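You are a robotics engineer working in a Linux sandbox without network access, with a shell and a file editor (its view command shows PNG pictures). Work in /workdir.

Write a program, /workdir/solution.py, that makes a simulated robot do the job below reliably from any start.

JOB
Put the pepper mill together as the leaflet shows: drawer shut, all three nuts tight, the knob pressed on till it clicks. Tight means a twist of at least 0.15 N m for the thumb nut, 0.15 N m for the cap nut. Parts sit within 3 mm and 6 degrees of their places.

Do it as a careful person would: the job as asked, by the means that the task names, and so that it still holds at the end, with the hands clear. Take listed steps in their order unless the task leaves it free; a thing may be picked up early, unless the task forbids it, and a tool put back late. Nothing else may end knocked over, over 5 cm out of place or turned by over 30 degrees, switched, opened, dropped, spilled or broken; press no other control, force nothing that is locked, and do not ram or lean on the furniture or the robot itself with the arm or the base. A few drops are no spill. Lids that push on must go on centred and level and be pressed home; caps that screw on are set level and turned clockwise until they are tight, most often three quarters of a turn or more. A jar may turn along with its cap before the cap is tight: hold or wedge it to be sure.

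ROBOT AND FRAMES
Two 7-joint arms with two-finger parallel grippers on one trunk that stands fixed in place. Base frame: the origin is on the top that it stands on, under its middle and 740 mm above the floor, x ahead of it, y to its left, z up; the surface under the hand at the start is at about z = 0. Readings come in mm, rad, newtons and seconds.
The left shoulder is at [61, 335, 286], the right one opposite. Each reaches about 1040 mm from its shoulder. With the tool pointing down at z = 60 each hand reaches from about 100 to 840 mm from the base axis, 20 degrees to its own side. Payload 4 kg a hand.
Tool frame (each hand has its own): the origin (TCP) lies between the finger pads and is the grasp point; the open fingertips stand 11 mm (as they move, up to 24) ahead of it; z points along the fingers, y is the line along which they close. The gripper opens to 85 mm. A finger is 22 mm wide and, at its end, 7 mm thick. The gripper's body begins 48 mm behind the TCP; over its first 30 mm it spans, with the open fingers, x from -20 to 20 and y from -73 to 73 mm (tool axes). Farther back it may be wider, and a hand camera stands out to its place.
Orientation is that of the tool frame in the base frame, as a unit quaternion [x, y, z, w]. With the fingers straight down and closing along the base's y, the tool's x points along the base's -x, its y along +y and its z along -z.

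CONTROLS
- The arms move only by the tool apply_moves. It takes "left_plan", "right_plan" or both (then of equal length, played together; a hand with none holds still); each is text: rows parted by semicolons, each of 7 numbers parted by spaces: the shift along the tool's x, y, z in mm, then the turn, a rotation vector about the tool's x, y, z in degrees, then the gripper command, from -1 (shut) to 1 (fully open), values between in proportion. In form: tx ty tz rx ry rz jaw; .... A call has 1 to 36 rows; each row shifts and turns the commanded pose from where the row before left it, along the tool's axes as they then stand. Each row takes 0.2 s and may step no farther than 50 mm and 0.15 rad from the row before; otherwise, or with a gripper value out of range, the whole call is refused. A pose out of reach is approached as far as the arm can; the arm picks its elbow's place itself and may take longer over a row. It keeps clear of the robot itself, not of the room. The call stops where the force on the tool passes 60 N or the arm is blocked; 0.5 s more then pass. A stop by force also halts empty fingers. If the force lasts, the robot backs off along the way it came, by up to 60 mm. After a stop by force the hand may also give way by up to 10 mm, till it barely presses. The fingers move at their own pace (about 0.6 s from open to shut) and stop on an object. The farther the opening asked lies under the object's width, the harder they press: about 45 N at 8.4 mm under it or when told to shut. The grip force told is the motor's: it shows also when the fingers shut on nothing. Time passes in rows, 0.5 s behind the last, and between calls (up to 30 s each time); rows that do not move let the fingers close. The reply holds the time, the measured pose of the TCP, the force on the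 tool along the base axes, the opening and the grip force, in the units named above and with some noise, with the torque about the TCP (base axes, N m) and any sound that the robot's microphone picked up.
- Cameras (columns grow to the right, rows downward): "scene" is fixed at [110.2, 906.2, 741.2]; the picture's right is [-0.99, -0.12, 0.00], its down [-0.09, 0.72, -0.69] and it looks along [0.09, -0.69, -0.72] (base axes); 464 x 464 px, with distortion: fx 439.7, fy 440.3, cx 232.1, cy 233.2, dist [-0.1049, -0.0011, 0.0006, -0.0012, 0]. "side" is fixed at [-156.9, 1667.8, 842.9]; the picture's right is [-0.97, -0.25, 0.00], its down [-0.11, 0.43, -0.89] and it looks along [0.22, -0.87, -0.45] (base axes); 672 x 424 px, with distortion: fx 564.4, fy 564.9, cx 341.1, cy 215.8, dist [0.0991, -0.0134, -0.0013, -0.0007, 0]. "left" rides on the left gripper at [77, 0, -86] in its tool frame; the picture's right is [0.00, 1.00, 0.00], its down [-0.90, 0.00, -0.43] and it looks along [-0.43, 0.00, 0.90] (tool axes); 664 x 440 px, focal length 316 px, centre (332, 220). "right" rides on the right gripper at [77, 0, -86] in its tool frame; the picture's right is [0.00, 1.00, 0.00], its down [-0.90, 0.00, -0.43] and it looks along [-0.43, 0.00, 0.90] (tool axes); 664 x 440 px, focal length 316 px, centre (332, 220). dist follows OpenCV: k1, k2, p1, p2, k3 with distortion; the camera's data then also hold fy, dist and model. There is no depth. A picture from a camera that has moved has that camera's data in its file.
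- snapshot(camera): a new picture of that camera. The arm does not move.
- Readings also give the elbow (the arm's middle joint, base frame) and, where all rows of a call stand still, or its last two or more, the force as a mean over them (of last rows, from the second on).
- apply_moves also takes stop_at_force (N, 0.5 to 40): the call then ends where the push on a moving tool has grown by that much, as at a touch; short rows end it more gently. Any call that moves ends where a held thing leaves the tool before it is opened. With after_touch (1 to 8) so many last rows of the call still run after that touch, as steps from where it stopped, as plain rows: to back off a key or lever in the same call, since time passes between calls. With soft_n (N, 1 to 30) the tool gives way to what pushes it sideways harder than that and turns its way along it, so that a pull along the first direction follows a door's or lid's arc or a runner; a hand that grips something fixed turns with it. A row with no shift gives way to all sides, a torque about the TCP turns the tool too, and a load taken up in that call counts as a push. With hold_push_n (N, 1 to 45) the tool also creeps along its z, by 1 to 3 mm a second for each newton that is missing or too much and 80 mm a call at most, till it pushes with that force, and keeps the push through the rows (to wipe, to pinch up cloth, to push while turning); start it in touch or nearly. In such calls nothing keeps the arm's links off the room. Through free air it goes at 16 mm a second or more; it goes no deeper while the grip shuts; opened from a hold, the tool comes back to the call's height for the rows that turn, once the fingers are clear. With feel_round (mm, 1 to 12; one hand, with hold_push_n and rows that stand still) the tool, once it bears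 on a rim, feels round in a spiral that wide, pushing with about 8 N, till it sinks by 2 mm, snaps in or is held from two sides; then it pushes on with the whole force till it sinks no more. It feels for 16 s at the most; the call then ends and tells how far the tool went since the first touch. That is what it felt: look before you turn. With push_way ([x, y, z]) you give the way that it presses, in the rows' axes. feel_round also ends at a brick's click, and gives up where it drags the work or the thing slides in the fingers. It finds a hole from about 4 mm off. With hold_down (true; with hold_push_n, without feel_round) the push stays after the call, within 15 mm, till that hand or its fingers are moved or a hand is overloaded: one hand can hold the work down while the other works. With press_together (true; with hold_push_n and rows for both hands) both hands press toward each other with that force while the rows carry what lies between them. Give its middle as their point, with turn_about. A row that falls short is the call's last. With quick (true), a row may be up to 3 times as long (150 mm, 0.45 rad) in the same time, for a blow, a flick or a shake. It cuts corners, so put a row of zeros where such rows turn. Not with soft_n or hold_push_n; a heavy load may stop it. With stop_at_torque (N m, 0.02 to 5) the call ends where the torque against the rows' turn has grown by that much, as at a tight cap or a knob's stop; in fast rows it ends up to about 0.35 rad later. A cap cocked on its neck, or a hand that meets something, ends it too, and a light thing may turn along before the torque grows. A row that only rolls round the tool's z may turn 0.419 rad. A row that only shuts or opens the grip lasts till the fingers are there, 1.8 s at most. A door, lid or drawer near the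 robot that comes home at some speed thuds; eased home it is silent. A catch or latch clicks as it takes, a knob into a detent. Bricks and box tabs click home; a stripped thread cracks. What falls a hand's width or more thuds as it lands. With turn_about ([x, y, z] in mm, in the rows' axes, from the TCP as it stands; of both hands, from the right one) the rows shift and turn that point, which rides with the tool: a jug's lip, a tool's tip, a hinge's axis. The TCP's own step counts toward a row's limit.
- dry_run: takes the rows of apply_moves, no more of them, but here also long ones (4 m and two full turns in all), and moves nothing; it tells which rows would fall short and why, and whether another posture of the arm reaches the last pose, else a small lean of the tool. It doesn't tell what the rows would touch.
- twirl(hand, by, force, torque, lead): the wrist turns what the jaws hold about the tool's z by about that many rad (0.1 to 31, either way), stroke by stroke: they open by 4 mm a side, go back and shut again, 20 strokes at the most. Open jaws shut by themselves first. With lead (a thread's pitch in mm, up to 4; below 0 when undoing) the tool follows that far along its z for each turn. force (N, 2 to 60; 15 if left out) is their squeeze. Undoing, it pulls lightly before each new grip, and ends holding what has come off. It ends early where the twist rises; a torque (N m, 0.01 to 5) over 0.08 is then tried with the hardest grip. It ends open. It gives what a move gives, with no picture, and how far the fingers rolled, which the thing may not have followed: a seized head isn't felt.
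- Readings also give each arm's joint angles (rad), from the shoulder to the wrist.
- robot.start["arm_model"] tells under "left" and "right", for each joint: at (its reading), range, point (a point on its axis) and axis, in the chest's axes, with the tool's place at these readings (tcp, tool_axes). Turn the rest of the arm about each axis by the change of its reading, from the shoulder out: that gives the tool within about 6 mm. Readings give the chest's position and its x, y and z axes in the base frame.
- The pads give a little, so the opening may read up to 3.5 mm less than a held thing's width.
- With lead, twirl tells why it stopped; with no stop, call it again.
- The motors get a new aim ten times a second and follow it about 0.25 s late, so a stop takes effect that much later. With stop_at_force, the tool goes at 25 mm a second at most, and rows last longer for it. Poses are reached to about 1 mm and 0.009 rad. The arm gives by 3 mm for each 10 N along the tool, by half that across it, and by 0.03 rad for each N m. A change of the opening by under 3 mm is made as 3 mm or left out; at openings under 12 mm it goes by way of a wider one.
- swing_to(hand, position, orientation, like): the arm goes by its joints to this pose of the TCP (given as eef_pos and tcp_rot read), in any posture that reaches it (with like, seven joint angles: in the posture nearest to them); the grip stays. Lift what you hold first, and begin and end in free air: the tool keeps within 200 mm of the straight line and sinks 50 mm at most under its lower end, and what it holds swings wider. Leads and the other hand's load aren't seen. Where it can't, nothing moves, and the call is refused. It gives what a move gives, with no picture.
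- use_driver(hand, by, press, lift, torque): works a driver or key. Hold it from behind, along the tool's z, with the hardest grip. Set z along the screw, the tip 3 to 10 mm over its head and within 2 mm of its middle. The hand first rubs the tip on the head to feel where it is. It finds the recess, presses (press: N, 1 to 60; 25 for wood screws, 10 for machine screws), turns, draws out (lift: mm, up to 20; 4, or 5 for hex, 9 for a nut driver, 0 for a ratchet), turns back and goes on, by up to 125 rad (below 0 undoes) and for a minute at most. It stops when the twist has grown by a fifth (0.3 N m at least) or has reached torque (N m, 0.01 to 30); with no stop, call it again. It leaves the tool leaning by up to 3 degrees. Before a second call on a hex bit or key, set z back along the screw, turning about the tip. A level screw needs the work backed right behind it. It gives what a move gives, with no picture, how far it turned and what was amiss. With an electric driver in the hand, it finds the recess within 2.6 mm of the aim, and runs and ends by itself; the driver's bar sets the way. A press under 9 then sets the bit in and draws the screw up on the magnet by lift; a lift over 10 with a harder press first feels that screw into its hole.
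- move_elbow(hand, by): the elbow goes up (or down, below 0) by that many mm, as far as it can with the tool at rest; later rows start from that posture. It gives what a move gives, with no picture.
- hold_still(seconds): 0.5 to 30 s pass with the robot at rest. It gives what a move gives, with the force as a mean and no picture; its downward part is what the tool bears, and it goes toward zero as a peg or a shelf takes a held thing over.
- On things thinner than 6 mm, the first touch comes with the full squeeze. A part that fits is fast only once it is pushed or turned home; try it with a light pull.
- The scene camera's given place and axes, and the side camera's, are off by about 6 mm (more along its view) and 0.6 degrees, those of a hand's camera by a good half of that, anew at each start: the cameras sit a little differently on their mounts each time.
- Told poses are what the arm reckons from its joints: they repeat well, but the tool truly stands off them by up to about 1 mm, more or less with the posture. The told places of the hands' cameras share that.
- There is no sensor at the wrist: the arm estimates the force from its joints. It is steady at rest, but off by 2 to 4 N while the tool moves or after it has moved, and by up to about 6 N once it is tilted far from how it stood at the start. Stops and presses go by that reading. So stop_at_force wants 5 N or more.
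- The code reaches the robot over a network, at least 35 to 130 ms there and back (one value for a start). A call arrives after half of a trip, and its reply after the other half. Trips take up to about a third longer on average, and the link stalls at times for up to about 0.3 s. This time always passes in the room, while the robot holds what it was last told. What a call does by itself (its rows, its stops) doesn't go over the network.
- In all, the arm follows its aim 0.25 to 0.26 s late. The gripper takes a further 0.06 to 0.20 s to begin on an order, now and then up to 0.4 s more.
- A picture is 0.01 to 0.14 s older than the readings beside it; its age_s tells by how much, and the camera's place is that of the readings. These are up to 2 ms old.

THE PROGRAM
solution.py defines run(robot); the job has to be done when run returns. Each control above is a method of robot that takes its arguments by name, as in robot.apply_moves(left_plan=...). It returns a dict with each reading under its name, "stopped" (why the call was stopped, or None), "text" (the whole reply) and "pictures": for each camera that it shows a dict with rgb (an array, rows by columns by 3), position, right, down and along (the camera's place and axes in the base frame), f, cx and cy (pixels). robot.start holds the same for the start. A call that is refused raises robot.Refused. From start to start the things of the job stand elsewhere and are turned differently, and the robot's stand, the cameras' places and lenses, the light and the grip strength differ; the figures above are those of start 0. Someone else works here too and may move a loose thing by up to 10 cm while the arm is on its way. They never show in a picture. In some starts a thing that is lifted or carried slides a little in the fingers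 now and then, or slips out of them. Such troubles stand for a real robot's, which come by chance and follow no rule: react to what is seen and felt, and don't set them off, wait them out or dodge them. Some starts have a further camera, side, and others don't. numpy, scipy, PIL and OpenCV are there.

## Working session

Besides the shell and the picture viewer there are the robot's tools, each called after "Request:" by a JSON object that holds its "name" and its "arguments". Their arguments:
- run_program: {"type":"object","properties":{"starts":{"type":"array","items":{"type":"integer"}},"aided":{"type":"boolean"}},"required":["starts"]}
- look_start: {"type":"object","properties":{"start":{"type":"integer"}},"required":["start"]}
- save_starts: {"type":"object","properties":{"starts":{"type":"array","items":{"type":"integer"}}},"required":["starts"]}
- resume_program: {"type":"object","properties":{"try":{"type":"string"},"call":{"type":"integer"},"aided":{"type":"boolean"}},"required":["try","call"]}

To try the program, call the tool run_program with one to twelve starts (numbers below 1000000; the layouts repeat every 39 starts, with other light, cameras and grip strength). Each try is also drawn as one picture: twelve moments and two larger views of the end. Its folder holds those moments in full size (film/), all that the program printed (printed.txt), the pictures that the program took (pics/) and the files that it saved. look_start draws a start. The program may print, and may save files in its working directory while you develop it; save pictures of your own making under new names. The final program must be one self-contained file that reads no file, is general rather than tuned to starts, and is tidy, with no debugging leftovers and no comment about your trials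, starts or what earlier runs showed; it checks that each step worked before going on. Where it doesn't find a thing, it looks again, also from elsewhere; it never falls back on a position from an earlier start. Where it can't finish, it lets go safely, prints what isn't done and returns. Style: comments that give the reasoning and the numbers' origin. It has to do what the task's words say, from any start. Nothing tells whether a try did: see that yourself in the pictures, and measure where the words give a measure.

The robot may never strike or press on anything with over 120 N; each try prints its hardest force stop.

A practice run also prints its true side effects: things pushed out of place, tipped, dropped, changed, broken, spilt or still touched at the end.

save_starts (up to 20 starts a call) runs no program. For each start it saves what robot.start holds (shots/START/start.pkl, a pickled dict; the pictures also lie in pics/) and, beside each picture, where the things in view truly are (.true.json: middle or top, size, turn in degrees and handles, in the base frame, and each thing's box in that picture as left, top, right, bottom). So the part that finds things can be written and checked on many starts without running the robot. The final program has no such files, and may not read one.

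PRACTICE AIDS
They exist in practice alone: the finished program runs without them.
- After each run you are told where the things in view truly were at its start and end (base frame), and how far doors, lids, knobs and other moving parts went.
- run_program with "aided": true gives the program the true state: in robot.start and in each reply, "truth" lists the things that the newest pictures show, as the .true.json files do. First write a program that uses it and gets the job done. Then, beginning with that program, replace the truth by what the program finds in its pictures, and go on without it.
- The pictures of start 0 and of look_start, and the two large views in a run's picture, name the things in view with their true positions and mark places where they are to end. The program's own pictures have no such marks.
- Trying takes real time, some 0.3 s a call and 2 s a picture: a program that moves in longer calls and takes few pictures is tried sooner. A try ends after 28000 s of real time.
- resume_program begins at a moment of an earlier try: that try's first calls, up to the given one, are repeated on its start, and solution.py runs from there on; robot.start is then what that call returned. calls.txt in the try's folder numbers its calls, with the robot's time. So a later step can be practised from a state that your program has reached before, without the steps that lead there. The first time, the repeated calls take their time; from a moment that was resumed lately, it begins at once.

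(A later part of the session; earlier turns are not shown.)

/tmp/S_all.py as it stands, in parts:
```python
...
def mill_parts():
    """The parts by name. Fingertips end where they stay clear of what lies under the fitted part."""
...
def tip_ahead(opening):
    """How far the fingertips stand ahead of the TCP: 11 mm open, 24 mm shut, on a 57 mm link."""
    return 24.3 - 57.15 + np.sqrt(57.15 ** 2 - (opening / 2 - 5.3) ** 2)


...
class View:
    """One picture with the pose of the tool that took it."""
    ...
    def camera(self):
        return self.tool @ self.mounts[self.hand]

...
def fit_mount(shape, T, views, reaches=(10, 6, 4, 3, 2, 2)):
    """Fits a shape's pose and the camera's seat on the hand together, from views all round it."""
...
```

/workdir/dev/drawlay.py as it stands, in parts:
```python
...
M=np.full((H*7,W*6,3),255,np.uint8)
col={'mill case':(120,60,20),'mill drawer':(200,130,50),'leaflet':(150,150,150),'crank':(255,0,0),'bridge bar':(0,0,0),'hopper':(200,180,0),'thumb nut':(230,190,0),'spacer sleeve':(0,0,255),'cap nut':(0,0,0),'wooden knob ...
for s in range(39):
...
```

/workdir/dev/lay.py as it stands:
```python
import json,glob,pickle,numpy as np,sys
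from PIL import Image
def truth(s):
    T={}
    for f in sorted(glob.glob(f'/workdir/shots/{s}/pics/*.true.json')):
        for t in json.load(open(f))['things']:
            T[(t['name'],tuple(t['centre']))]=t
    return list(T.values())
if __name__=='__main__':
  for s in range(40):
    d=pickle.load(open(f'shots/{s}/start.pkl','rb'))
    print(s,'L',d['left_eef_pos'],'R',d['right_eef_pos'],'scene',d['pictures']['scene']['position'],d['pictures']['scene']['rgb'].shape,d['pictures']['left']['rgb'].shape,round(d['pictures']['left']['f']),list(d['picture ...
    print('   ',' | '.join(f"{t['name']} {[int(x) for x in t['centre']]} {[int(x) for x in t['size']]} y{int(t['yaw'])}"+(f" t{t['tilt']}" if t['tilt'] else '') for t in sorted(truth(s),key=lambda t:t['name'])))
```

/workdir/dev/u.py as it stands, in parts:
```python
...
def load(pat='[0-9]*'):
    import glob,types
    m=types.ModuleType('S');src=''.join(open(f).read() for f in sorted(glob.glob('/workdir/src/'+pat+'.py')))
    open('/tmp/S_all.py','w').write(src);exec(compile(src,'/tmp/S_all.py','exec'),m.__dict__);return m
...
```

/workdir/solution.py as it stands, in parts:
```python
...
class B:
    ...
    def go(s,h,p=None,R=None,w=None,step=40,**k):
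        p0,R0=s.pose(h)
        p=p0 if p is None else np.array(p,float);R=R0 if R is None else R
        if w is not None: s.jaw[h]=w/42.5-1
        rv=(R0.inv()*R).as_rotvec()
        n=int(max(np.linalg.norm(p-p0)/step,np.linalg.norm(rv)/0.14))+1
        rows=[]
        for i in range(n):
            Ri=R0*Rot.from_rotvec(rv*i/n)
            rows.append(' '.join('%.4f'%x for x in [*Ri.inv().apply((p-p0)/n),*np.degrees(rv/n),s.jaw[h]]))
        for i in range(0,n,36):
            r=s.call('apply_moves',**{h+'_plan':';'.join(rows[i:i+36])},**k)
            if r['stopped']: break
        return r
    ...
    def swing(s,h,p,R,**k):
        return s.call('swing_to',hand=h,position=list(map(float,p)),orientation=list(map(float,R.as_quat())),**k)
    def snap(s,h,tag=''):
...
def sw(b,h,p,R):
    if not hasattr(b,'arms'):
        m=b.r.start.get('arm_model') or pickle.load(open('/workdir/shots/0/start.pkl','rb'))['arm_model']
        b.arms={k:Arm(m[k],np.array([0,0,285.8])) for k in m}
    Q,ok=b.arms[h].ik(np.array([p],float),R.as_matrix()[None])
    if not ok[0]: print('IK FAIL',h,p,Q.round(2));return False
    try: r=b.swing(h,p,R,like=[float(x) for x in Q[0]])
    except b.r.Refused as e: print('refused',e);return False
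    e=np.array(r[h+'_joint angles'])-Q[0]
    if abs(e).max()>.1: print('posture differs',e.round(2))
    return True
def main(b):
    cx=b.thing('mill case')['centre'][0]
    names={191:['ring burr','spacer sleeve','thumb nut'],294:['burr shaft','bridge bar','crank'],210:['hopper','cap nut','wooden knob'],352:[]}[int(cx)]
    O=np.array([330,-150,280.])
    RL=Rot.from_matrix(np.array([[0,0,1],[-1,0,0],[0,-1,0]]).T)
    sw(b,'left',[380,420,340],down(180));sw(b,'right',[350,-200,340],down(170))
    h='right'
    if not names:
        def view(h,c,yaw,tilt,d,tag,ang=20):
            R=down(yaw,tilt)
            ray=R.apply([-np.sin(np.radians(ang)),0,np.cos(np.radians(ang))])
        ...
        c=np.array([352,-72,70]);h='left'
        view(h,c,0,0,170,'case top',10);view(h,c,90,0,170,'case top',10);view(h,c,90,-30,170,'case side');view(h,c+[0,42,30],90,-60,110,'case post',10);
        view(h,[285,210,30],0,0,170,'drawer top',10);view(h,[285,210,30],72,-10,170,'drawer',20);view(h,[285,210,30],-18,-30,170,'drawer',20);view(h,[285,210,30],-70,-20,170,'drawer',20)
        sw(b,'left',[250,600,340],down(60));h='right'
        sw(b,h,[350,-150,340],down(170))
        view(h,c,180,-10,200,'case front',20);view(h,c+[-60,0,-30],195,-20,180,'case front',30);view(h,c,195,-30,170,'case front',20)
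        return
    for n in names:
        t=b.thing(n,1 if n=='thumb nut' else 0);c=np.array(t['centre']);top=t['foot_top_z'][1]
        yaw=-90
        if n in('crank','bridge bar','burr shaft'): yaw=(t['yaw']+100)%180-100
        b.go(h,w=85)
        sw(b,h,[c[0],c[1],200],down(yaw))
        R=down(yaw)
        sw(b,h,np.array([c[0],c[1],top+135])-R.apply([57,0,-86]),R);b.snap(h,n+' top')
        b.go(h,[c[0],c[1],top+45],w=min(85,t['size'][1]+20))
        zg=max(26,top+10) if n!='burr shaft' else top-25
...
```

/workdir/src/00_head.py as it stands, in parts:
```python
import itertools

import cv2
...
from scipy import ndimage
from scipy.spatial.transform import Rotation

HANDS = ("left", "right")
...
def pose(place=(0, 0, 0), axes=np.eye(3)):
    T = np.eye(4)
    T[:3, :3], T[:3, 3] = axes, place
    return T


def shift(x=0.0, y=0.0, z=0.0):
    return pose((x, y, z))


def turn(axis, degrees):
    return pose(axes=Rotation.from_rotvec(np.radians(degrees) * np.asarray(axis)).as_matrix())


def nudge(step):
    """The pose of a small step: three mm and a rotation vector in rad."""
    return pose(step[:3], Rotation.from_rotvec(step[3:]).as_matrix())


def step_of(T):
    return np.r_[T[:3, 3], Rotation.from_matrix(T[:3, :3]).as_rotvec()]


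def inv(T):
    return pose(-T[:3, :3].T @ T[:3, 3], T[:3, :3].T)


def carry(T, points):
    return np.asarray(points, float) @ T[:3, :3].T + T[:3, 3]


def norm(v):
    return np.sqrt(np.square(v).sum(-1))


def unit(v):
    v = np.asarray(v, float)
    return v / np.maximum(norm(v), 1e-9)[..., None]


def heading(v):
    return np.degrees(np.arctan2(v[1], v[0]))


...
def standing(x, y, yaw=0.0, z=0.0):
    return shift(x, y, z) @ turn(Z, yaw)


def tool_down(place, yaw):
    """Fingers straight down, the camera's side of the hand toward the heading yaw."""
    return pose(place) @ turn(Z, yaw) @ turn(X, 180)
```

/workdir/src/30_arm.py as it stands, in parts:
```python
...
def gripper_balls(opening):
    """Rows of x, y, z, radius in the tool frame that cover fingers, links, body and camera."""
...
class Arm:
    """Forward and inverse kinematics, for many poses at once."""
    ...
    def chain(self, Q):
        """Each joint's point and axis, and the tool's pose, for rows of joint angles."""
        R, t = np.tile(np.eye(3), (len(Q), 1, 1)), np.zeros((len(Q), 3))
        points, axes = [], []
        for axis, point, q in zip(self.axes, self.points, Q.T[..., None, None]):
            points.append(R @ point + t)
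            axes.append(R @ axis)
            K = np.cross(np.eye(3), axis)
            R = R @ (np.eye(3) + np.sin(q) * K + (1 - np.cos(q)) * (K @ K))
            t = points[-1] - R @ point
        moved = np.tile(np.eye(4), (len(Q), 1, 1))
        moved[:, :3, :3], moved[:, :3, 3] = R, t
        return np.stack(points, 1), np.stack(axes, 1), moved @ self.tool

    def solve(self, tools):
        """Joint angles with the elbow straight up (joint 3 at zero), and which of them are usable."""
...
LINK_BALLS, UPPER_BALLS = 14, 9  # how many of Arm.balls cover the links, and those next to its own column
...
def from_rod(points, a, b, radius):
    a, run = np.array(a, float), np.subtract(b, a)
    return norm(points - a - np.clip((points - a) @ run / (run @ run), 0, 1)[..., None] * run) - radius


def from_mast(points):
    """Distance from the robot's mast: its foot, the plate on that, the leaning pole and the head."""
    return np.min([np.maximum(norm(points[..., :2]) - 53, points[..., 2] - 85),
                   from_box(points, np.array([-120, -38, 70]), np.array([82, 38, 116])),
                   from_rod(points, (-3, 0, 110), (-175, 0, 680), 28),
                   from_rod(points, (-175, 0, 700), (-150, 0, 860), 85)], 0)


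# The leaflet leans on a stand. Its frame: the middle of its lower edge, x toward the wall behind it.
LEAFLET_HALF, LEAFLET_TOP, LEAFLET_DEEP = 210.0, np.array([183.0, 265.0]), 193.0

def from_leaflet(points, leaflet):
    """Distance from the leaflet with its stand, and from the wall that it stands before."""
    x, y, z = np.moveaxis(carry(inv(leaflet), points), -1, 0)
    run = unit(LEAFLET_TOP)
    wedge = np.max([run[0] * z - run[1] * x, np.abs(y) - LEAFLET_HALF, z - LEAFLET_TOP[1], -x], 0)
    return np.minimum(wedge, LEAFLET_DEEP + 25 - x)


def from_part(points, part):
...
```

View /workdir/pics/m.png

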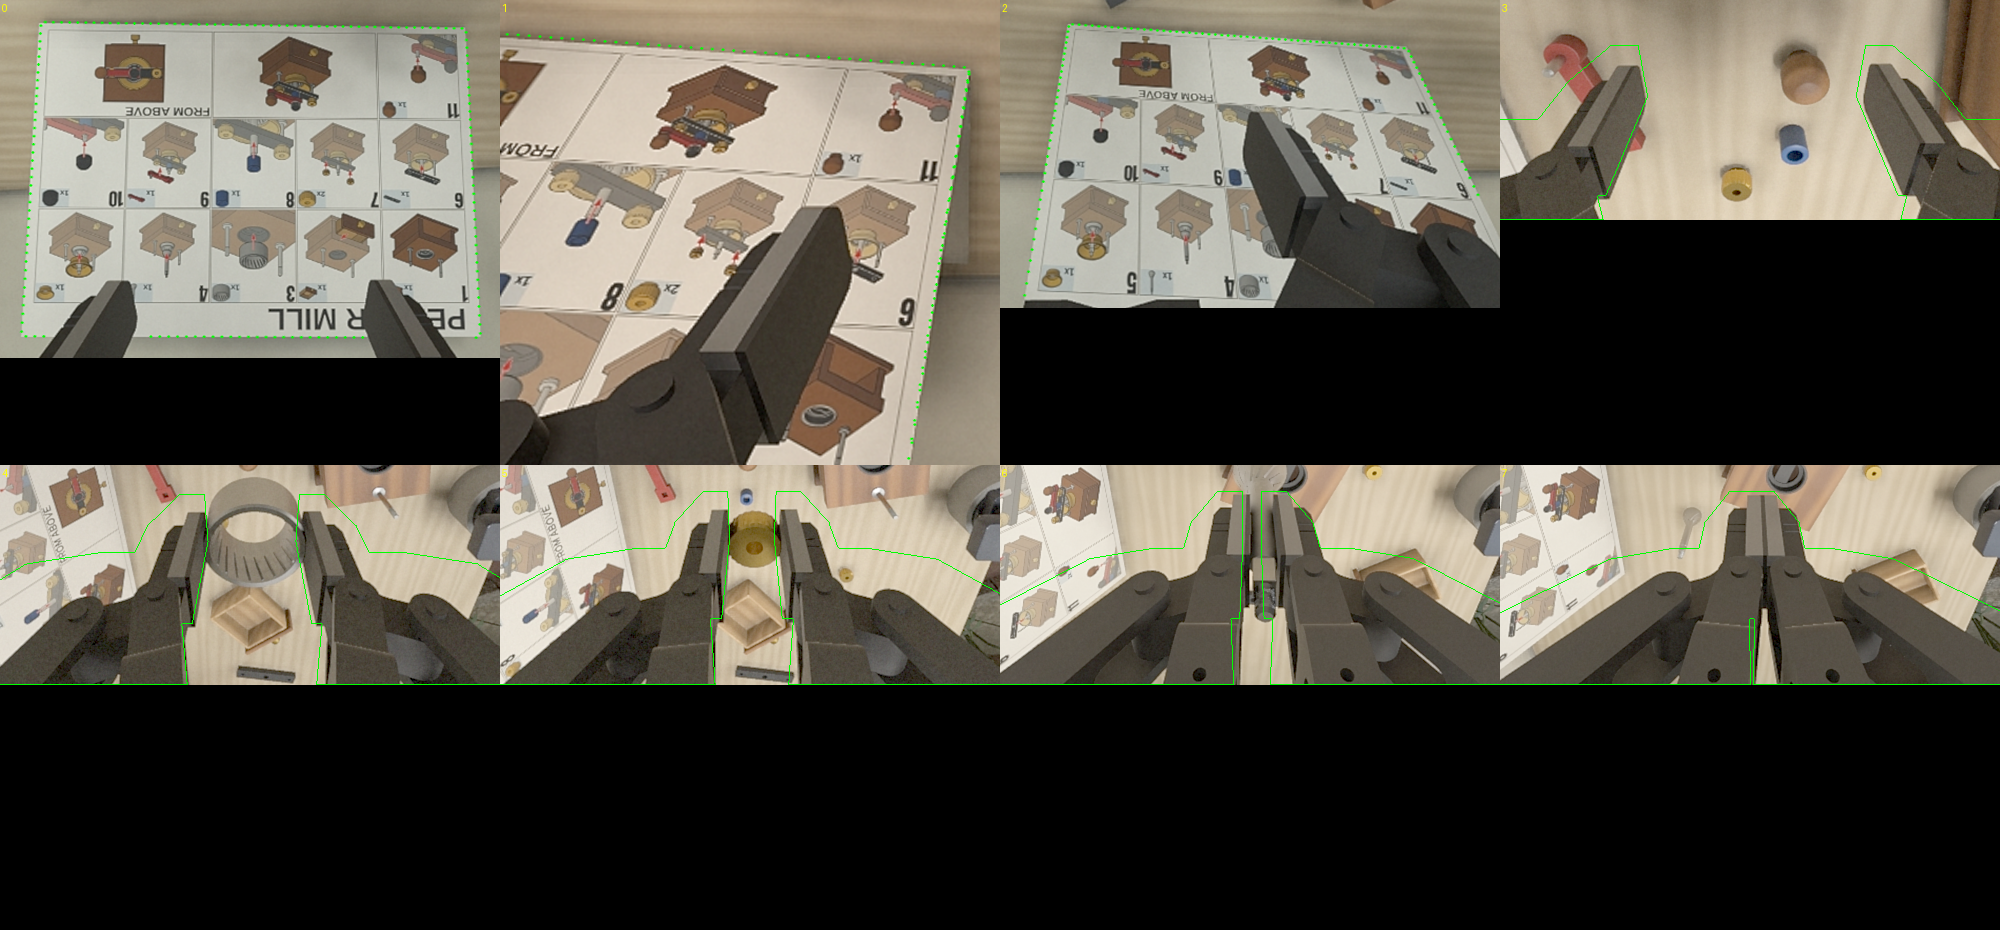

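```bash
cd /workdir; sed -i 's/np.array(\[183.0, 265.0\])/np.array([152.0, 264.0])/' src/30_arm.py
cat > src/40_hand.py <<'E'


# ----------------------------------------------------------------------------
# Moving the hands
# ----------------------------------------------------------------------------

class Trouble(Exception):
    """A step did not work as planned; it may be tried again."""


class Lost(Trouble):
    """What the hand held has left the fingers."""


class Room:
    """What is known of the table: the parts, the leaflet and both hands."""

    def __init__(self, robot):
        self.robot, self.readings = robot, robot.start
        self.parts, self.leaflet = mill_parts(), None
        self.case = self.parts["case"]
        self.mounts = {name: MOUNT.copy() for name in HANDS}
        self.hands = [Hand(self, name) for name in HANDS]

    def other(self, hand):
        return self.hands[hand is self.hands[0]]

    def resting(self, but=()):
        """The parts whose places are known and that are in no hand."""
        held = [hand.load for hand in self.hands]
        return [p for p in self.parts.values() if p.pose is not None and p not in held and p not in but]

    def set_case(self, T):
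        """The case's pose is new; what is fitted has moved with it."""
        for part in self.parts.values():
            if part.fitted:
                part.pose = T @ inv(self.case.pose) @ part.pose
        self.case.pose = T

    def from_fixed(self, points):
        gap = from_mast(points)
        return gap if self.leaflet is None else np.minimum(gap, from_leaflet(points, self.leaflet))

    def clearance(self, hand, Q, carried, but=(), other_arm=True):
        """Least free mm round an arm and what rides on its tool, for each row of joint angles.

        Parts are known to a mm or two, the room and the robot's own shape only to about 10.
        """
        centres, radii = hand.arm.balls(Q, carried)
        other = self.other(hand)
        gap = np.minimum(self.from_fixed(centres), other.from_column(centres)) - 10
        gap[:, UPPER_BALLS:] = np.minimum(gap[:, UPPER_BALLS:], hand.from_column(centres[:, UPPER_BALLS:]) - 10)
        gap[:, :LINK_BALLS] -= 10  # the elbow strays a little from the planned posture
        gap = np.minimum(gap, centres[..., 2] + 0.5)
        if other_arm:
            theirs, sizes = other.arm.balls(other.joints[None], other.carried())
            gap = np.minimum(gap, (cdist(centres.reshape(-1, 3), theirs[0]) - sizes).min(1).reshape(gap.shape) - 4)
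        low = centres[..., 2] - radii < 200
        for part in self.resting(but):
            gap[low] = np.minimum(gap[low], from_part(centres[low], part) - 1)
        return (gap - radii).min(1)


def load_balls(part, held):
    """Points all over a part's outside, in the frame of the tool that holds it."""
    hull = part.shape.samples[:, 0]
    hull = hull[np.unique(np.round(hull / 16), axis=0, return_index=True)[1]]
    return np.c_[carry(held, hull), np.zeros(len(hull))]


class Hand:
    """One arm with its gripper and camera."""

    def __init__(self, room, name):
        self.room, self.name, start = room, name, room.robot.start
        self.arm = Arm(start["arm_model"][name], np.array(start["chest position"]))
        self.asked = 85.0      # the opening that the fingers are told
        self.load = None       # the part in the fingers
        self.held = None       # its pose in the tool frame
        self.gripped = 0.0     # the opening with which it was taken
        self.calibrated = self.parked = False

    def reading(self, what):
        return np.array(self.room.readings[f"{self.name}_{what}"], float)

    @property
    def tool(self):
        return pose(self.reading("eef_pos"), Rotation.from_quat(self.reading("tcp_rot")).as_matrix())

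    @property
    def joints(self):
        return self.reading("joint angles")

    @property
    def opening(self):
        return float(self.reading("width"))

    def from_column(self, points):
        return from_rod(points, self.arm.shoulder * (1, 1, 0), self.arm.shoulder, 50)

    def carried(self):
        balls = gripper_balls(max(self.opening, self.asked))
        return balls if self.load is None else np.r_[balls, load_balls(self.load, self.held)]

    def call(self, control, **arguments):
        try:
            self.room.readings = reply = getattr(self.room.robot, control)(**arguments)
        except self.room.robot.Refused as refusal:
            raise Trouble(f"{control} was refused: {refusal}") from None
        if self.load is not None and self.opening < 0.6 * self.gripped:
            raise Lost(f"the {self.load.name} has left the {self.name} hand")
        return reply

    def rows(self, steps, **options):
        """Plays steps (mm and rad in the tool's axes); the reply of the last call made."""
        jaw = np.clip(self.asked / 42.5 - 1, -1, 1)
        text = [" ".join(f"{v:.4f}" for v in (*s[:3], *np.degrees(s[3:]), jaw)) for s in steps]
        for first in range(0, len(text), 36):
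            reply = self.call("apply_moves", **{f"{self.name}_plan": "; ".join(text[first:first + 36])}, **options)
            if reply["stopped"]:
                break
        return reply

    def line(self, goal, pace=30.0, rest=0, **options):
        """Straight to a pose at pace mm a row, then so many rows at rest."""
        whole = step_of(inv(self.tool) @ goal)
        count = int(max(norm(whole[:3]) / pace, norm(whole[3:]) / 0.12)) + 1
        steps = [np.r_[Rotation.from_rotvec(-whole[3:] * i / count).apply(whole[:3]), whole[3:]] / count
                 for i in range(count)]
        return self.rows(steps + [np.zeros(6)] * rest, **options)

    def settle(self, goal, within=0.2):
        """A move ends up to a mm off, which the readings show: small further moves take that out."""
        for _ in range(3):
            off = step_of(inv(self.tool) @ goal)
            if norm(off[:2]) < within and abs(off[2]) < 0.7 and norm(off[3:]) < 0.005:
                break
            self.line(goal, rest=1)

    def roll(self, angle, pace=0.3, **options):
        count = int(abs(angle) / pace) + 1
        return self.rows([np.r_[0, 0, 0, 0, 0, angle / count]] * count, **options)

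    def fingers(self, opening):
        opening = min(opening, 85.0)
        if opening != self.asked:
            self.asked = opening
            self.rows([np.zeros(6)])

    def look(self):
        picture = self.room.robot.snapshot(camera=self.name)["pictures"][self.name]
        return View(picture, self.name, self.opening, self.room.mounts)

    def effort(self, Q, start=None):
        """Seconds to get to each posture: swings take 2.9 s a rad, rolls of the last joint 0.7."""
        change = np.abs(Q - (self.joints if start is None else start))
        return 2.9 * change[..., :6].max(-1) + 0.7 * change[..., 6]

    def route(self, goal):
        """Postures that lead to the goal's, the joints moving evenly between them, clear of everything."""
        start, carried = self.joints, self.carried()
        ends = self.arm.chain(np.array([start, goal]))[2]
        stops = [shift(z=z - T[2, 3]) @ T for T in ends for z in (110, 160, 220, 300, 400) if z > T[2, 3] + 5]
        for T, (radius, z) in itertools.product(ends, ((270, 240), (250, 420), (420, 400))):
            out = unit((T[:3, 3] - self.arm.hand * T[:3, 2] - self.arm.shoulder) * (1, 1, 0))
            stops.append(tool_down(np.r_[(self.arm.shoulder + radius * out)[:2], z], heading(out)))
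        Q, usable = self.arm.solve(stops)
        nodes = np.repeat(np.r_[[start, goal], Q[usable]], 2, 0)
        nodes[::2, 6], nodes[1::2, 6] = start[6], goal[6]  # each stop, before and after the wrist's roll
        gaps = self.room.clearance(self, nodes, carried)
        queue, done = [(0.0, 0.0, [0])], set()
        while queue:
            _, spent, path = heapq.heappop(queue)
            here = path[-1]
            if here in done:
                continue
            if len(path) > 1:
                a, b = nodes[path[-2]], nodes[here]
                count = int(max(np.abs(b - a)[:6].max() / 0.025, abs(b[6] - a[6]) / 0.12)) + 2
                # 8 mm to spare on the way, or at least what an end of the whole way has.
                wanted = min([8.0] + [gaps[k] - 0.7 for k in (0, 3) if k in path[-2:]])
                if self.room.clearance(self, np.linspace(a, b, count), carried).min() < wanted:
                    continue
            if here == 3:
                return nodes[path]
            done.add(here)
            for k, node in enumerate(nodes):
                if k not in done and (gaps[k] > min(8.0, gaps[0] - 0.7, gaps[3] - 0.7)):
                    rate = 0.7 if k // 2 == here // 2 else 2.9
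                    cost = spent + 0.8 + rate * np.abs(node - nodes[here]).max()
                    heapq.heappush(queue, (cost + 0.8 * self.effort(goal, node), cost, path + [k]))
        raise Trouble(f"no clear way for the {self.name} hand")

    def travel(self, goal):
        """Through free air to a pose of the tool."""
        Q, usable = self.arm.solve(goal)
        if not usable[0]:
            raise Trouble(f"a pose is out of the {self.name} hand's reach")
        path, self.parked = self.route(Q[0]), False
        for a, b in zip(path, path[1:]):
            if np.array_equal(a[:6], b[:6]):
                self.roll((b[6] - a[6]) * self.arm.signs[6])
                continue
            # Over 1.3 rad an arc would leave the 200 mm within which swing_to keeps to even joint moves.
            for q in np.linspace(a, b, int(np.abs(b - a).max() / 1.3) + 2)[1:]:
                T = self.arm.chain(q[None])[2][0]
                reply = self.call("swing_to", hand=self.name, position=T[:3, 3].tolist(), like=q.tolist(),
                                  orientation=Rotation.from_matrix(T[:3, :3]).as_quat().tolist())
                if reply["stopped"]:
                    raise Trouble(f"the {self.name} hand was stopped on its way: {reply['stopped']}")

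    def rate(self, tools, carried, but=(), other_arm=False):
        """Postures for poses of the tool, and their clearance: far below zero where out of reach."""
        Q, usable = self.arm.solve(tools)
        gaps = np.full(len(Q), -999.0)
        if usable.any():
            gaps[usable] = self.room.clearance(self, Q[usable], carried, but, other_arm)
        return Q, gaps

    def park(self):
        """High up and as far round to its own side as the wall allows, out of the other hand's way."""
        if self.parked:
            return
        side = np.sign(self.arm.shoulder[1])
        angles = side * np.arange(-45, 61, 15)
        tools = [tool_down(carry(standing(*self.arm.shoulder[:2], a), (240, 0, 420)), a) for a in angles]
        Q, _ = self.arm.solve(tools)
        Q[:, 6] = np.clip(self.joints[6], -2.8, 2.8)
        clear = self.room.clearance(self, Q, self.carried(), other_arm=False) > 15
        self.travel(self.arm.chain(Q[np.flatnonzero(clear)[-1:] if clear.any() else [0]])[2][0])
        self.parked = True

    def go(self, goal):
        """Travels, with the other hand parked first."""
        self.room.other(self).park()
        self.travel(goal)
E
python3 - <<'E'
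s=open('/workdir/src/00_head.py').read()
s=s.replace("import itertools\n","import heapq\nimport itertools\n").replace("from scipy.spatial.transform","from scipy.spatial.distance import cdist\nfrom scipy.spatial.transform")
open('/workdir/src/00_head.py','w').write(s)
E
cat > dev/logwrap.py <<'E'

import pickle, time, os, traceback
class LogRobot:
    def __init__(s, robot):
        s.r=robot; s.start=dict(robot.start); s.Refused=robot.Refused; s.n=0; s.f=open('log.txt','w',buffering=1); s.pics=[]; s.room=None
        if 'arm_model' not in s.start: s.start['arm_model']=pickle.load(open('/workdir/shots/0/start.pkl','rb'))['arm_model']
        s.st=s.start; s.truth=s.start.get('truth'); s.t0=time.time(); os.makedirs('v',exist_ok=True)
    def note(s,*a): s.f.write('   # '+' '.join(str(np.round(x,2).tolist()) if isinstance(x,(np.ndarray,float,np.floating)) else str(x) for x in a)+'\n')
    def __getattr__(s,name):
        def f(**k):
            try: r=getattr(s.r,name)(**k)
            except s.Refused as e: s.note('REFUSED',name,e); raise
            s.n+=1
            if r.get('truth'): s.truth=r['truth']
            if name=='snapshot':
                h=k['camera'];P=dict(r['pictures'][h]);P.update(hand=h,truth=r.get('truth'),opening=s.st.get(h+'_width'),n=s.n,state={a:b for a,b in s.st.items() if a not in('pictures','text','truth','arm_model')})
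                if s.room:
                    P['mounts']={a:b.copy() for a,b in s.room.mounts.items()};P['leaflet']=s.room.leaflet
                    P['parts']={p.name:(p.pose,p.fitted) for p in s.room.parts.values()};P['loads']={x.name:(x.load.name,x.held) for x in s.room.hands if x.load}
                pickle.dump(P,open('v/%04d.pkl'%s.n,'wb'));s.f.write('%d snap %s\n'%(s.n,h));return r
            s.st=r;h=k.get('hand') or ('left' if 'left_plan' in k else 'right')
            ex=[l for l in r['text'].split('\n') if not l.startswith(('time_s','left_','right_','chest','left joints','right joints','hardest','stops so'))]
            o={a:(round(b,2) if isinstance(b,float) else b) for a,b in k.items() if a not in('hand','left_plan','right_plan','position','orientation','like')}
            R=Rotation.from_quat(r[h+'_tcp_rot']).as_matrix();q=r[h+'_joint angles']
            s.f.write('%d %.0fs %s %s %s%s yaw%.1f tilt%.1f F%s Tz%.2f w%.1f q3=%.2f q7=%.2f %s\n'%(s.n,r['time_s'],name[:5],h[0],o or '',r[h+'_eef_pos'],np.degrees(np.arctan2(R[1,0],R[0,0])),np.degrees(np.arccos(min(1,-R[2,2]))),r[h+'_ft_force'],r[h+'_wrist_torque'][2],r[h+'_width'],q[2],q[6],' | '.join(ex) and '!! '+' | '.join(ex)))
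            return r
        return f
LOG=[None]
def note(*a):
    if LOG[0]: LOG[0].note(*a)
def six(T): return np.r_[T[:3,3],np.degrees(Rotation.from_matrix(T[:3,:3]).as_euler('xyz'))]
def true_pose(t,part): return standing(*t['centre'][:2],t['yaw'],t['foot_top_z'][0])@shift(*-part.shape.middle[:2])
def run(robot):
    LOG[0]=L=LogRobot(robot)
    try: main(L)
    except Exception: L.note(traceback.format_exc());print(traceback.format_exc()[-300:])
    L.note('real',time.time()-L.t0,'cpu',time.process_time())
E
cat > dev/t2.py <<'E'
def grasp_of(part,yaw): # tool in part frame
    return tool_down(part.grip,yaw)@shift(z=-tip_ahead(part.width))
def calibrate(room,hand):
    case=room.case;c=case.pose[:3,3];out=heading(c-hand.arm.shoulder);V=[]
    order=[(-135,170),(-45,220),(45,170),(135,220)]
    if hand.joints[6]*hand.arm.signs[6]<0: order=order[::-1]
    for a,z in order:
        hand.go(tool_down([c[0],c[1],z],out+a));hand.rows([np.zeros(6)]);V.append(hand.look())
    T,sc=fit_mount(case.shape,case.pose,V,(16,10,6,4,3,2,2));note('calib',hand.name,six(inv(MOUNT)@room.mounts[hand.name]),six(T),np.array(sc))
    for v in V: note('  single',six(fit(case.shape,T,[v],(3,3,3,.5,.5,2),(3,2))[0]))
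    room.set_case(T)
def refresh(room,part):
    nm={'case':'mill case','drawer':'mill drawer','shaft':'burr shaft','bridge':'bridge bar','spacer':'spacer sleeve','knob':'wooden knob'}.get(part.name,part.name.rstrip(' 12'))
    c=[t for t in LOG[0].truth if t['name']==nm]
    if part.pose is None: t=c[part.name.endswith('2')]
    else: t=min(c,key=lambda t:norm(np.array(t['centre'])-part.pose[:3,3]))
    return true_pose(t,part),t
def yaws(part):
    return np.arange(0,360,15) if part.symmetry==0 else [0,90,180,270] if part.name=='shaft' else [0,180]
def pick(room,part,hands=None):
    for attempt in range(3):
        best=[]
        for hand in hands or room.hands:
            G=np.array([part.pose@grasp_of(part,y) for y in yaws(part)]);b=gripper_balls(min(85,part.width+18))
            Q,g=hand.rate(G,b,(part,));Q2,g2=hand.rate(G@shift(z=-45),b,(part,))
            best+=[(hand.effort(Q[i])+abs(Q[i,6])+0.02*abs(norm(G[i,:2,3]-hand.arm.shoulder[:2])-420),hand.name,y) for i,y in enumerate(yaws(part)) if min(g[i],g2[i])>0]
        _,hn,y=min(best);hand=room.hands[HANDS.index(hn)];g=grasp_of(part,y)
        hand.fingers(part.width+18);hand.go(part.pose@g@shift(z=-45));v=hand.look()
        T,t=refresh(room,part)
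        if norm(T[:3,3]-part.pose[:3,3])<5: break
        note('MOVED',part.name);part.pose=T
    if part.name!='shaft':
        T,sc=fit(part.shape,part.pose,[v],(5,5,.01,.01,.01,5 if part.symmetry else .01));note('pre',part.name,six(T),sc,'true',six(part.pose));part.pose=T
    hand.line(part.pose@g,15,1);hand.settle(part.pose@g,.4);hand.fingers(0)
    hand.load,hand.held,hand.gripped=part,inv(hand.tool)@part.pose,hand.opening
    note('held0',six(hand.held))
    hand.line(shift(z=25)@hand.tool,15)
    return hand
def sight(room,hand):
    v=hand.look();part=hand.load
    others=[(p.shape,p.pose) for p in room.parts.values() if p.fitted]+[(part.shape,v.tool@hand.held)]
    T,sc=fit(room.case.shape,room.case.pose,[v],(5,5,.3,.05,.05,3),others=others);note('case',six(inv(room.case.pose)@T),sc);room.set_case(T)
    T,sc=fit(part.shape,v.tool@hand.held,[v],(2,2,.2,.3,.3,.3),(5,3,2));note('held',six(inv(v.tool)@T),sc)
    T2,sc2=fit(part.shape,T,[v],(2,2,2,3,3,.3),(3,2));note('held free',six(inv(v.tool)@T2),sc2)
    if sc>.6 and part.name not in('shaft','cap nut'): hand.held=inv(v.tool)@T
def report(room,hand,part):
    hand.look();T,t=refresh(room,part);C,_=refresh(room,room.case);note('RESULT',part.name,six(inv(C)@T),t['tilt'],t['foot_top_z'],'case',six(C))
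def insert(room,part):
    hand=pick(room,part);case=room.case
    if part.symmetry==0: hand.held=hand.held@turn(Z,heading(inv(hand.held)[:3,0]))
    opts=[0] if part.name=='crank' else [0,180]
    if part.name=='shaft': a=-90*round(heading(inv(hand.held)[:3,0])/90);opts=[a,a+180]
    f=lambda a,z:case.pose@part.goal@turn(Z,a)@shift(z=z)@inv(hand.held)
    Q,g=hand.rate([f(a,part.entry+8) for a in opts],hand.carried())
    a=opts[int(np.argmin(np.abs(Q[:,6])+100*(g<-100)))]
    hand.go(f(a,max(part.entry+8,128-part.goal[2,3]) if part.name=='ring burr' else 155-part.goal[2,3] if part.name=='hopper' else part.entry+10))
    if part.name in('ring burr','hopper'): hand.line(f(a,part.entry+8),20)
    hand.rows([np.zeros(6)]);sight(room,hand)
    hand.settle(f(a,part.entry+3))
    def depth(): return (inv(case.pose@part.goal)@hand.tool@hand.held)[:3,3]
    hand.line(f(a,-2),2,stop_at_force=6);note('depth',depth())
    nut='nut' in part.name
    if depth()[2]>2.5 and not nut and part.name!='knob':
        hand.rows([np.zeros(6)]*4,hold_push_n=8,feel_round=2.5);note('depth',depth())
        hand.line(shift(z=-depth()[2]-2)@hand.tool,2,stop_at_force=6);note('depth',depth())
    if part.name=='knob':
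        hand.rows([np.zeros(6)]*15,hold_push_n=26);note('depth',depth())
    if nut:
        hand.look()
        hand.rows([np.zeros(6)]*4,hold_push_n=6);note('depth',depth())
        hand.load=None
        for i in range(3):
            r=hand.call('twirl',hand=hand.name,by=12.5 if i==0 else 31,force=20,torque=0.2,lead=1.25);note('depth',depth())
            part.pose=hand.tool@hand.held;report(room,hand,part)
            if 'tight' in r['text'] or 'rose' in r['text']: break
        hand.asked=1
    part.pose=hand.tool@hand.held;hand.load=None;part.fitted=True
    hand.fingers(part.width+10);hand.line(shift(z=max(35,175-hand.tool[2,3]))@hand.tool,20,1);report(room,hand,part)
def main(L):
    room=L.room=Room(L)
    for p in room.parts.values(): p.pose=refresh(room,p)[0]
    t=[t for t in L.truth if t['name']=='leaflet'][0];room.leaflet=standing(*t['centre'][:2],t['yaw']+90)@shift(-96.5)
    for h in room.hands: calibrate(room,h)
    for n in list(room.parts)[2:10]: note('=====',n);insert(room,room.parts[n])
E
cat src/*.py dev/logwrap.py dev/t2.py > solution.py
cat > dev/fake.py <<'E'
# kinematic stand-in for the robot, to catch plain errors before a real try
import sys,os,pickle,importlib.util,numpy as np
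sys.path.insert(0,'/workdir/dev')
from lay import truth
spec=importlib.util.spec_from_file_location('sol','/workdir/solution.py');S=importlib.util.module_from_spec(spec);spec.loader.exec_module(S)
class Fake:
    class Refused(Exception): pass
    def __init__(s,k):
        s.start=pickle.load(open(f'/workdir/shots/{k}/start.pkl','rb'));s.start['truth']=truth(k);s.st=dict(s.start)
        s.arm={h:S.Arm(s.start['arm_model'][h],np.array(s.start['chest position'])) for h in S.HANDS}
    def T(s,h): return S.pose(s.st[h+'_eef_pos'],S.Rotation.from_quat(s.st[h+'_tcp_rot']).as_matrix())
    def set(s,h,T,dt,q=None):
        s.st=dict(s.st);s.st[h+'_eef_pos']=T[:3,3].round(1).tolist();s.st[h+'_tcp_rot']=S.Rotation.from_matrix(T[:3,:3]).as_quat()
        s.st[h+'_joint angles']=s.arm[h].solve(T)[0][0] if q is None else q;s.st['time_s']+=dt;s.st['text']='time_s';return s.st
    def swing_to(s,hand,position,orientation,like):
        return s.set(hand,S.pose(position,S.Rotation.from_quat(orientation).as_matrix()),.8+2.9*np.abs(np.array(like)-s.st[hand+'_joint angles']).max(),like)
    def apply_moves(s,**k):
        h='left' if 'left_plan' in k else 'right';T=s.T(h);rows=[np.array(r.split(),float) for r in k[h+'_plan'].split(';')]
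        for r in rows: T=T@S.nudge(np.r_[r[:3],np.radians(r[3:6])])
        s.st[h+'_width']=max((r[6]+1)*42.5,s.width(h));return s.set(h,T,.6+.2*len(rows))
    def width(s,h): return 7
    def twirl(s,**k): return s.st
    def snapshot(s,camera):
        C=s.T(camera)@S.MOUNT
        return dict(truth=s.start['truth'],pictures={camera:dict(rgb=np.zeros((440,664,3),np.uint8),position=C[:3,3],right=C[:3,0],down=C[:3,1],along=C[:3,2])})
if __name__=='__main__':
    os.makedirs('/tmp/fake',exist_ok=True);os.chdir('/tmp/fake')
    for k in sys.argv[1:]: S.run(Fake(int(k)));os.system('tail -n 4 log.txt | cut -c1-200')
E
python3 dev/fake.py 23 25 14 18 32 37
```

```text
           ~~~^^^^^^
ValueError: min() iterable argument is empty

   # real 2.02 cpu 2.55
174 210s apply r [222.0, -45.0, 183.8] yaw-92.0 tilt0.0 F[0.0, 0.0, 0.0] Tz0.00 w32.0 q3=0.00 q7=-2.66 
175 snap right
   # RESULT crank [198.66, 191.02, 0.0, 0.0, 0.0, 75.0] 0 [0.0, 24.0] case [222.0, -45.0, 0.0, 0.0, 0.0, -92.0]
   # real 3.53 cpu 6.08
184 252s apply r [225.0, -91.0, 183.8] yaw82.0 tilt0.0 F[0.0, 0.0, 0.0] Tz0.00 w32.0 q3=0.00 q7=0.47 
185 snap right
   # RESULT crank [-232.59, -129.97, 0.0, 0.0, 0.0, 12.0] 0 [0.0, 24.0] case [225.0, -91.0, 0.0, 0.0, 0.0, 82.0]
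   # real 5.32 cpu 11.4
186 248s apply r [332.0, 197.0, 183.8] yaw86.0 tilt0.0 F[0.0, 0.0, 0.0] Tz0.00 w32.0 q3=0.00 q7=0.41 
187 snap right
   # RESULT crank [438.51, 35.34, 0.0, 0.0, 0.0, -105.0] 0 [0.0, 24.0] case [332.0, 197.0, 0.0, 0.0, 0.0, -94.0]
   # real 4.43 cpu 15.83
           ~~~^^^^^^
ValueError: min() iterable argument is empty

   # real 2.08 cpu 17.92
           ~~~^^^^^^
ValueError: min() iterable argument is empty

   # real 1.78 cpu 19.7
^^^^^^^^^^^^^^^^^^^^
  File "/workdir/solution.py", line 910, in insert
    hand=pick(room,part);case=room.case
  File "/workdir/solution.py", line 888, in pick
    _,hn,y=min(best);hand=room.hands[HANDS.index(hn)];g=grasp_of(part,y)
           ~~~^^^^^^
ValueError: min() iterable argument is empty

^^^^^^^^^^^^^^^^^^^^
  File "/workdir/solution.py", line 910, in insert
    hand=pick(room,part);case=room.case
  File "/workdir/solution.py", line 888, in pick
    _,hn,y=min(best);hand=room.hands[HANDS.index(hn)];g=grasp_of(part,y)
           ~~~^^^^^^
ValueError: min() iterable argument is empty

^^^^^^^^^^^^^^^^^^^^
  File "/workdir/solution.py", line 910, in insert
    hand=pick(room,part);case=room.case
  File "/workdir/solution.py", line 888, in pick
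    _,hn,y=min(best);hand=room.hands[HANDS.index(hn)];g=grasp_of(part,y)
           ~~~^^^^^^
ValueError: min() iterable argument is empty
```

```bash
cd /workdir && ls -la . src dev && wc -l src/*.py dev/*.py
```

```text
.:
total 84
drwxr-xr-x  8 agent agent  4096 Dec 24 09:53 .
drwxr-xr-x 22 root  root   4096 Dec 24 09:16 ..
drwxr-xr-x  2 agent agent  4096 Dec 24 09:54 dev
drwxr-xr-x  2 agent agent  4096 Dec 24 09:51 pics
drwxr-xr-x  9 agent agent  4096 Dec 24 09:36 runs
drwxr-xr-x 42 agent agent  4096 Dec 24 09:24 shots
-rw-r--r--  1 agent agent 47978 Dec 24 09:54 solution.py
drwxr-xr-x  2 agent agent  4096 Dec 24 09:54 src
drwxr-xr-x  3 agent agent  4096 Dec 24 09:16 start0

dev:
total 72
drwxr-xr-x 2 agent agent 4096 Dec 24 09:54 .
drwxr-xr-x 8 agent agent 4096 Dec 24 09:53 ..
-rw-r--r-- 1 agent agent 2663 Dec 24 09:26 base0.py
-rw-r--r-- 1 agent agent 1723 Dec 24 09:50 d1.py
-rw-r--r-- 1 agent agent 2559 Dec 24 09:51 d2.py
-rw-r--r-- 1 agent agent 2475 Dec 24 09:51 d3.py
-rw-r--r-- 1 agent agent 1731 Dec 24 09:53 d4.py
-rw-r--r-- 1 agent agent 1785 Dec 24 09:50 dims.py
-rw-r--r-- 1 agent agent 1467 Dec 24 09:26 drawlay.py
-rw-r--r-- 1 agent agent 1987 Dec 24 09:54 fake.py
-rw-r--r-- 1 agent agent 2349 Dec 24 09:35 kin0.py
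-rw-r--r-- 1 agent agent  838 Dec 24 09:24 lay.py
-rw-r--r-- 1 agent agent 2805 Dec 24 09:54 logwrap.py
-rw-r--r-- 1 agent agent  724 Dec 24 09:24 mont.py
-rw-r--r-- 1 agent agent 2932 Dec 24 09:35 t1.py
-rw-r--r-- 1 agent agent 5413 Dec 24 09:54 t2.py
-rw-r--r-- 1 agent agent 1845 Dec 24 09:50 u.py

src:
total 60
drwxr-xr-x 2 agent agent  4096 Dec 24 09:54 .
drwxr-xr-x 8 agent agent  4096 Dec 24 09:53 ..
-rw-r--r-- 1 agent agent  1834 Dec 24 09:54 00_head.py
-rw-r--r-- 1 agent agent  6537 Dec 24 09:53 10_shape.py
-rw-r--r-- 1 agent agent  4787 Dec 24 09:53 15_parts.py
-rw-r--r-- 1 agent agent  8219 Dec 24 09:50 20_view.py
-rw-r--r-- 1 agent agent  7295 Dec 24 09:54 30_arm.py
-rw-r--r-- 1 agent agent 11088 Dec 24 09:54 40_hand.py
   77 src/00_head.py
  132 src/10_shape.py
   84 src/15_parts.py
  163 src/20_view.py
  132 src/30_arm.py
  236 src/40_hand.py
   53 dev/base0.py
   24 dev/d1.py
   36 dev/d2.py
   31 dev/d3.py
   28 dev/d4.py
   33 dev/dims.py
   20 dev/drawlay.py
   28 dev/fake.py
   38 dev/kin0.py
   13 dev/lay.py
   37 dev/logwrap.py
   13 dev/mont.py
   49 dev/t1.py
   84 dev/t2.py
   36 dev/u.py
 1347 total
```

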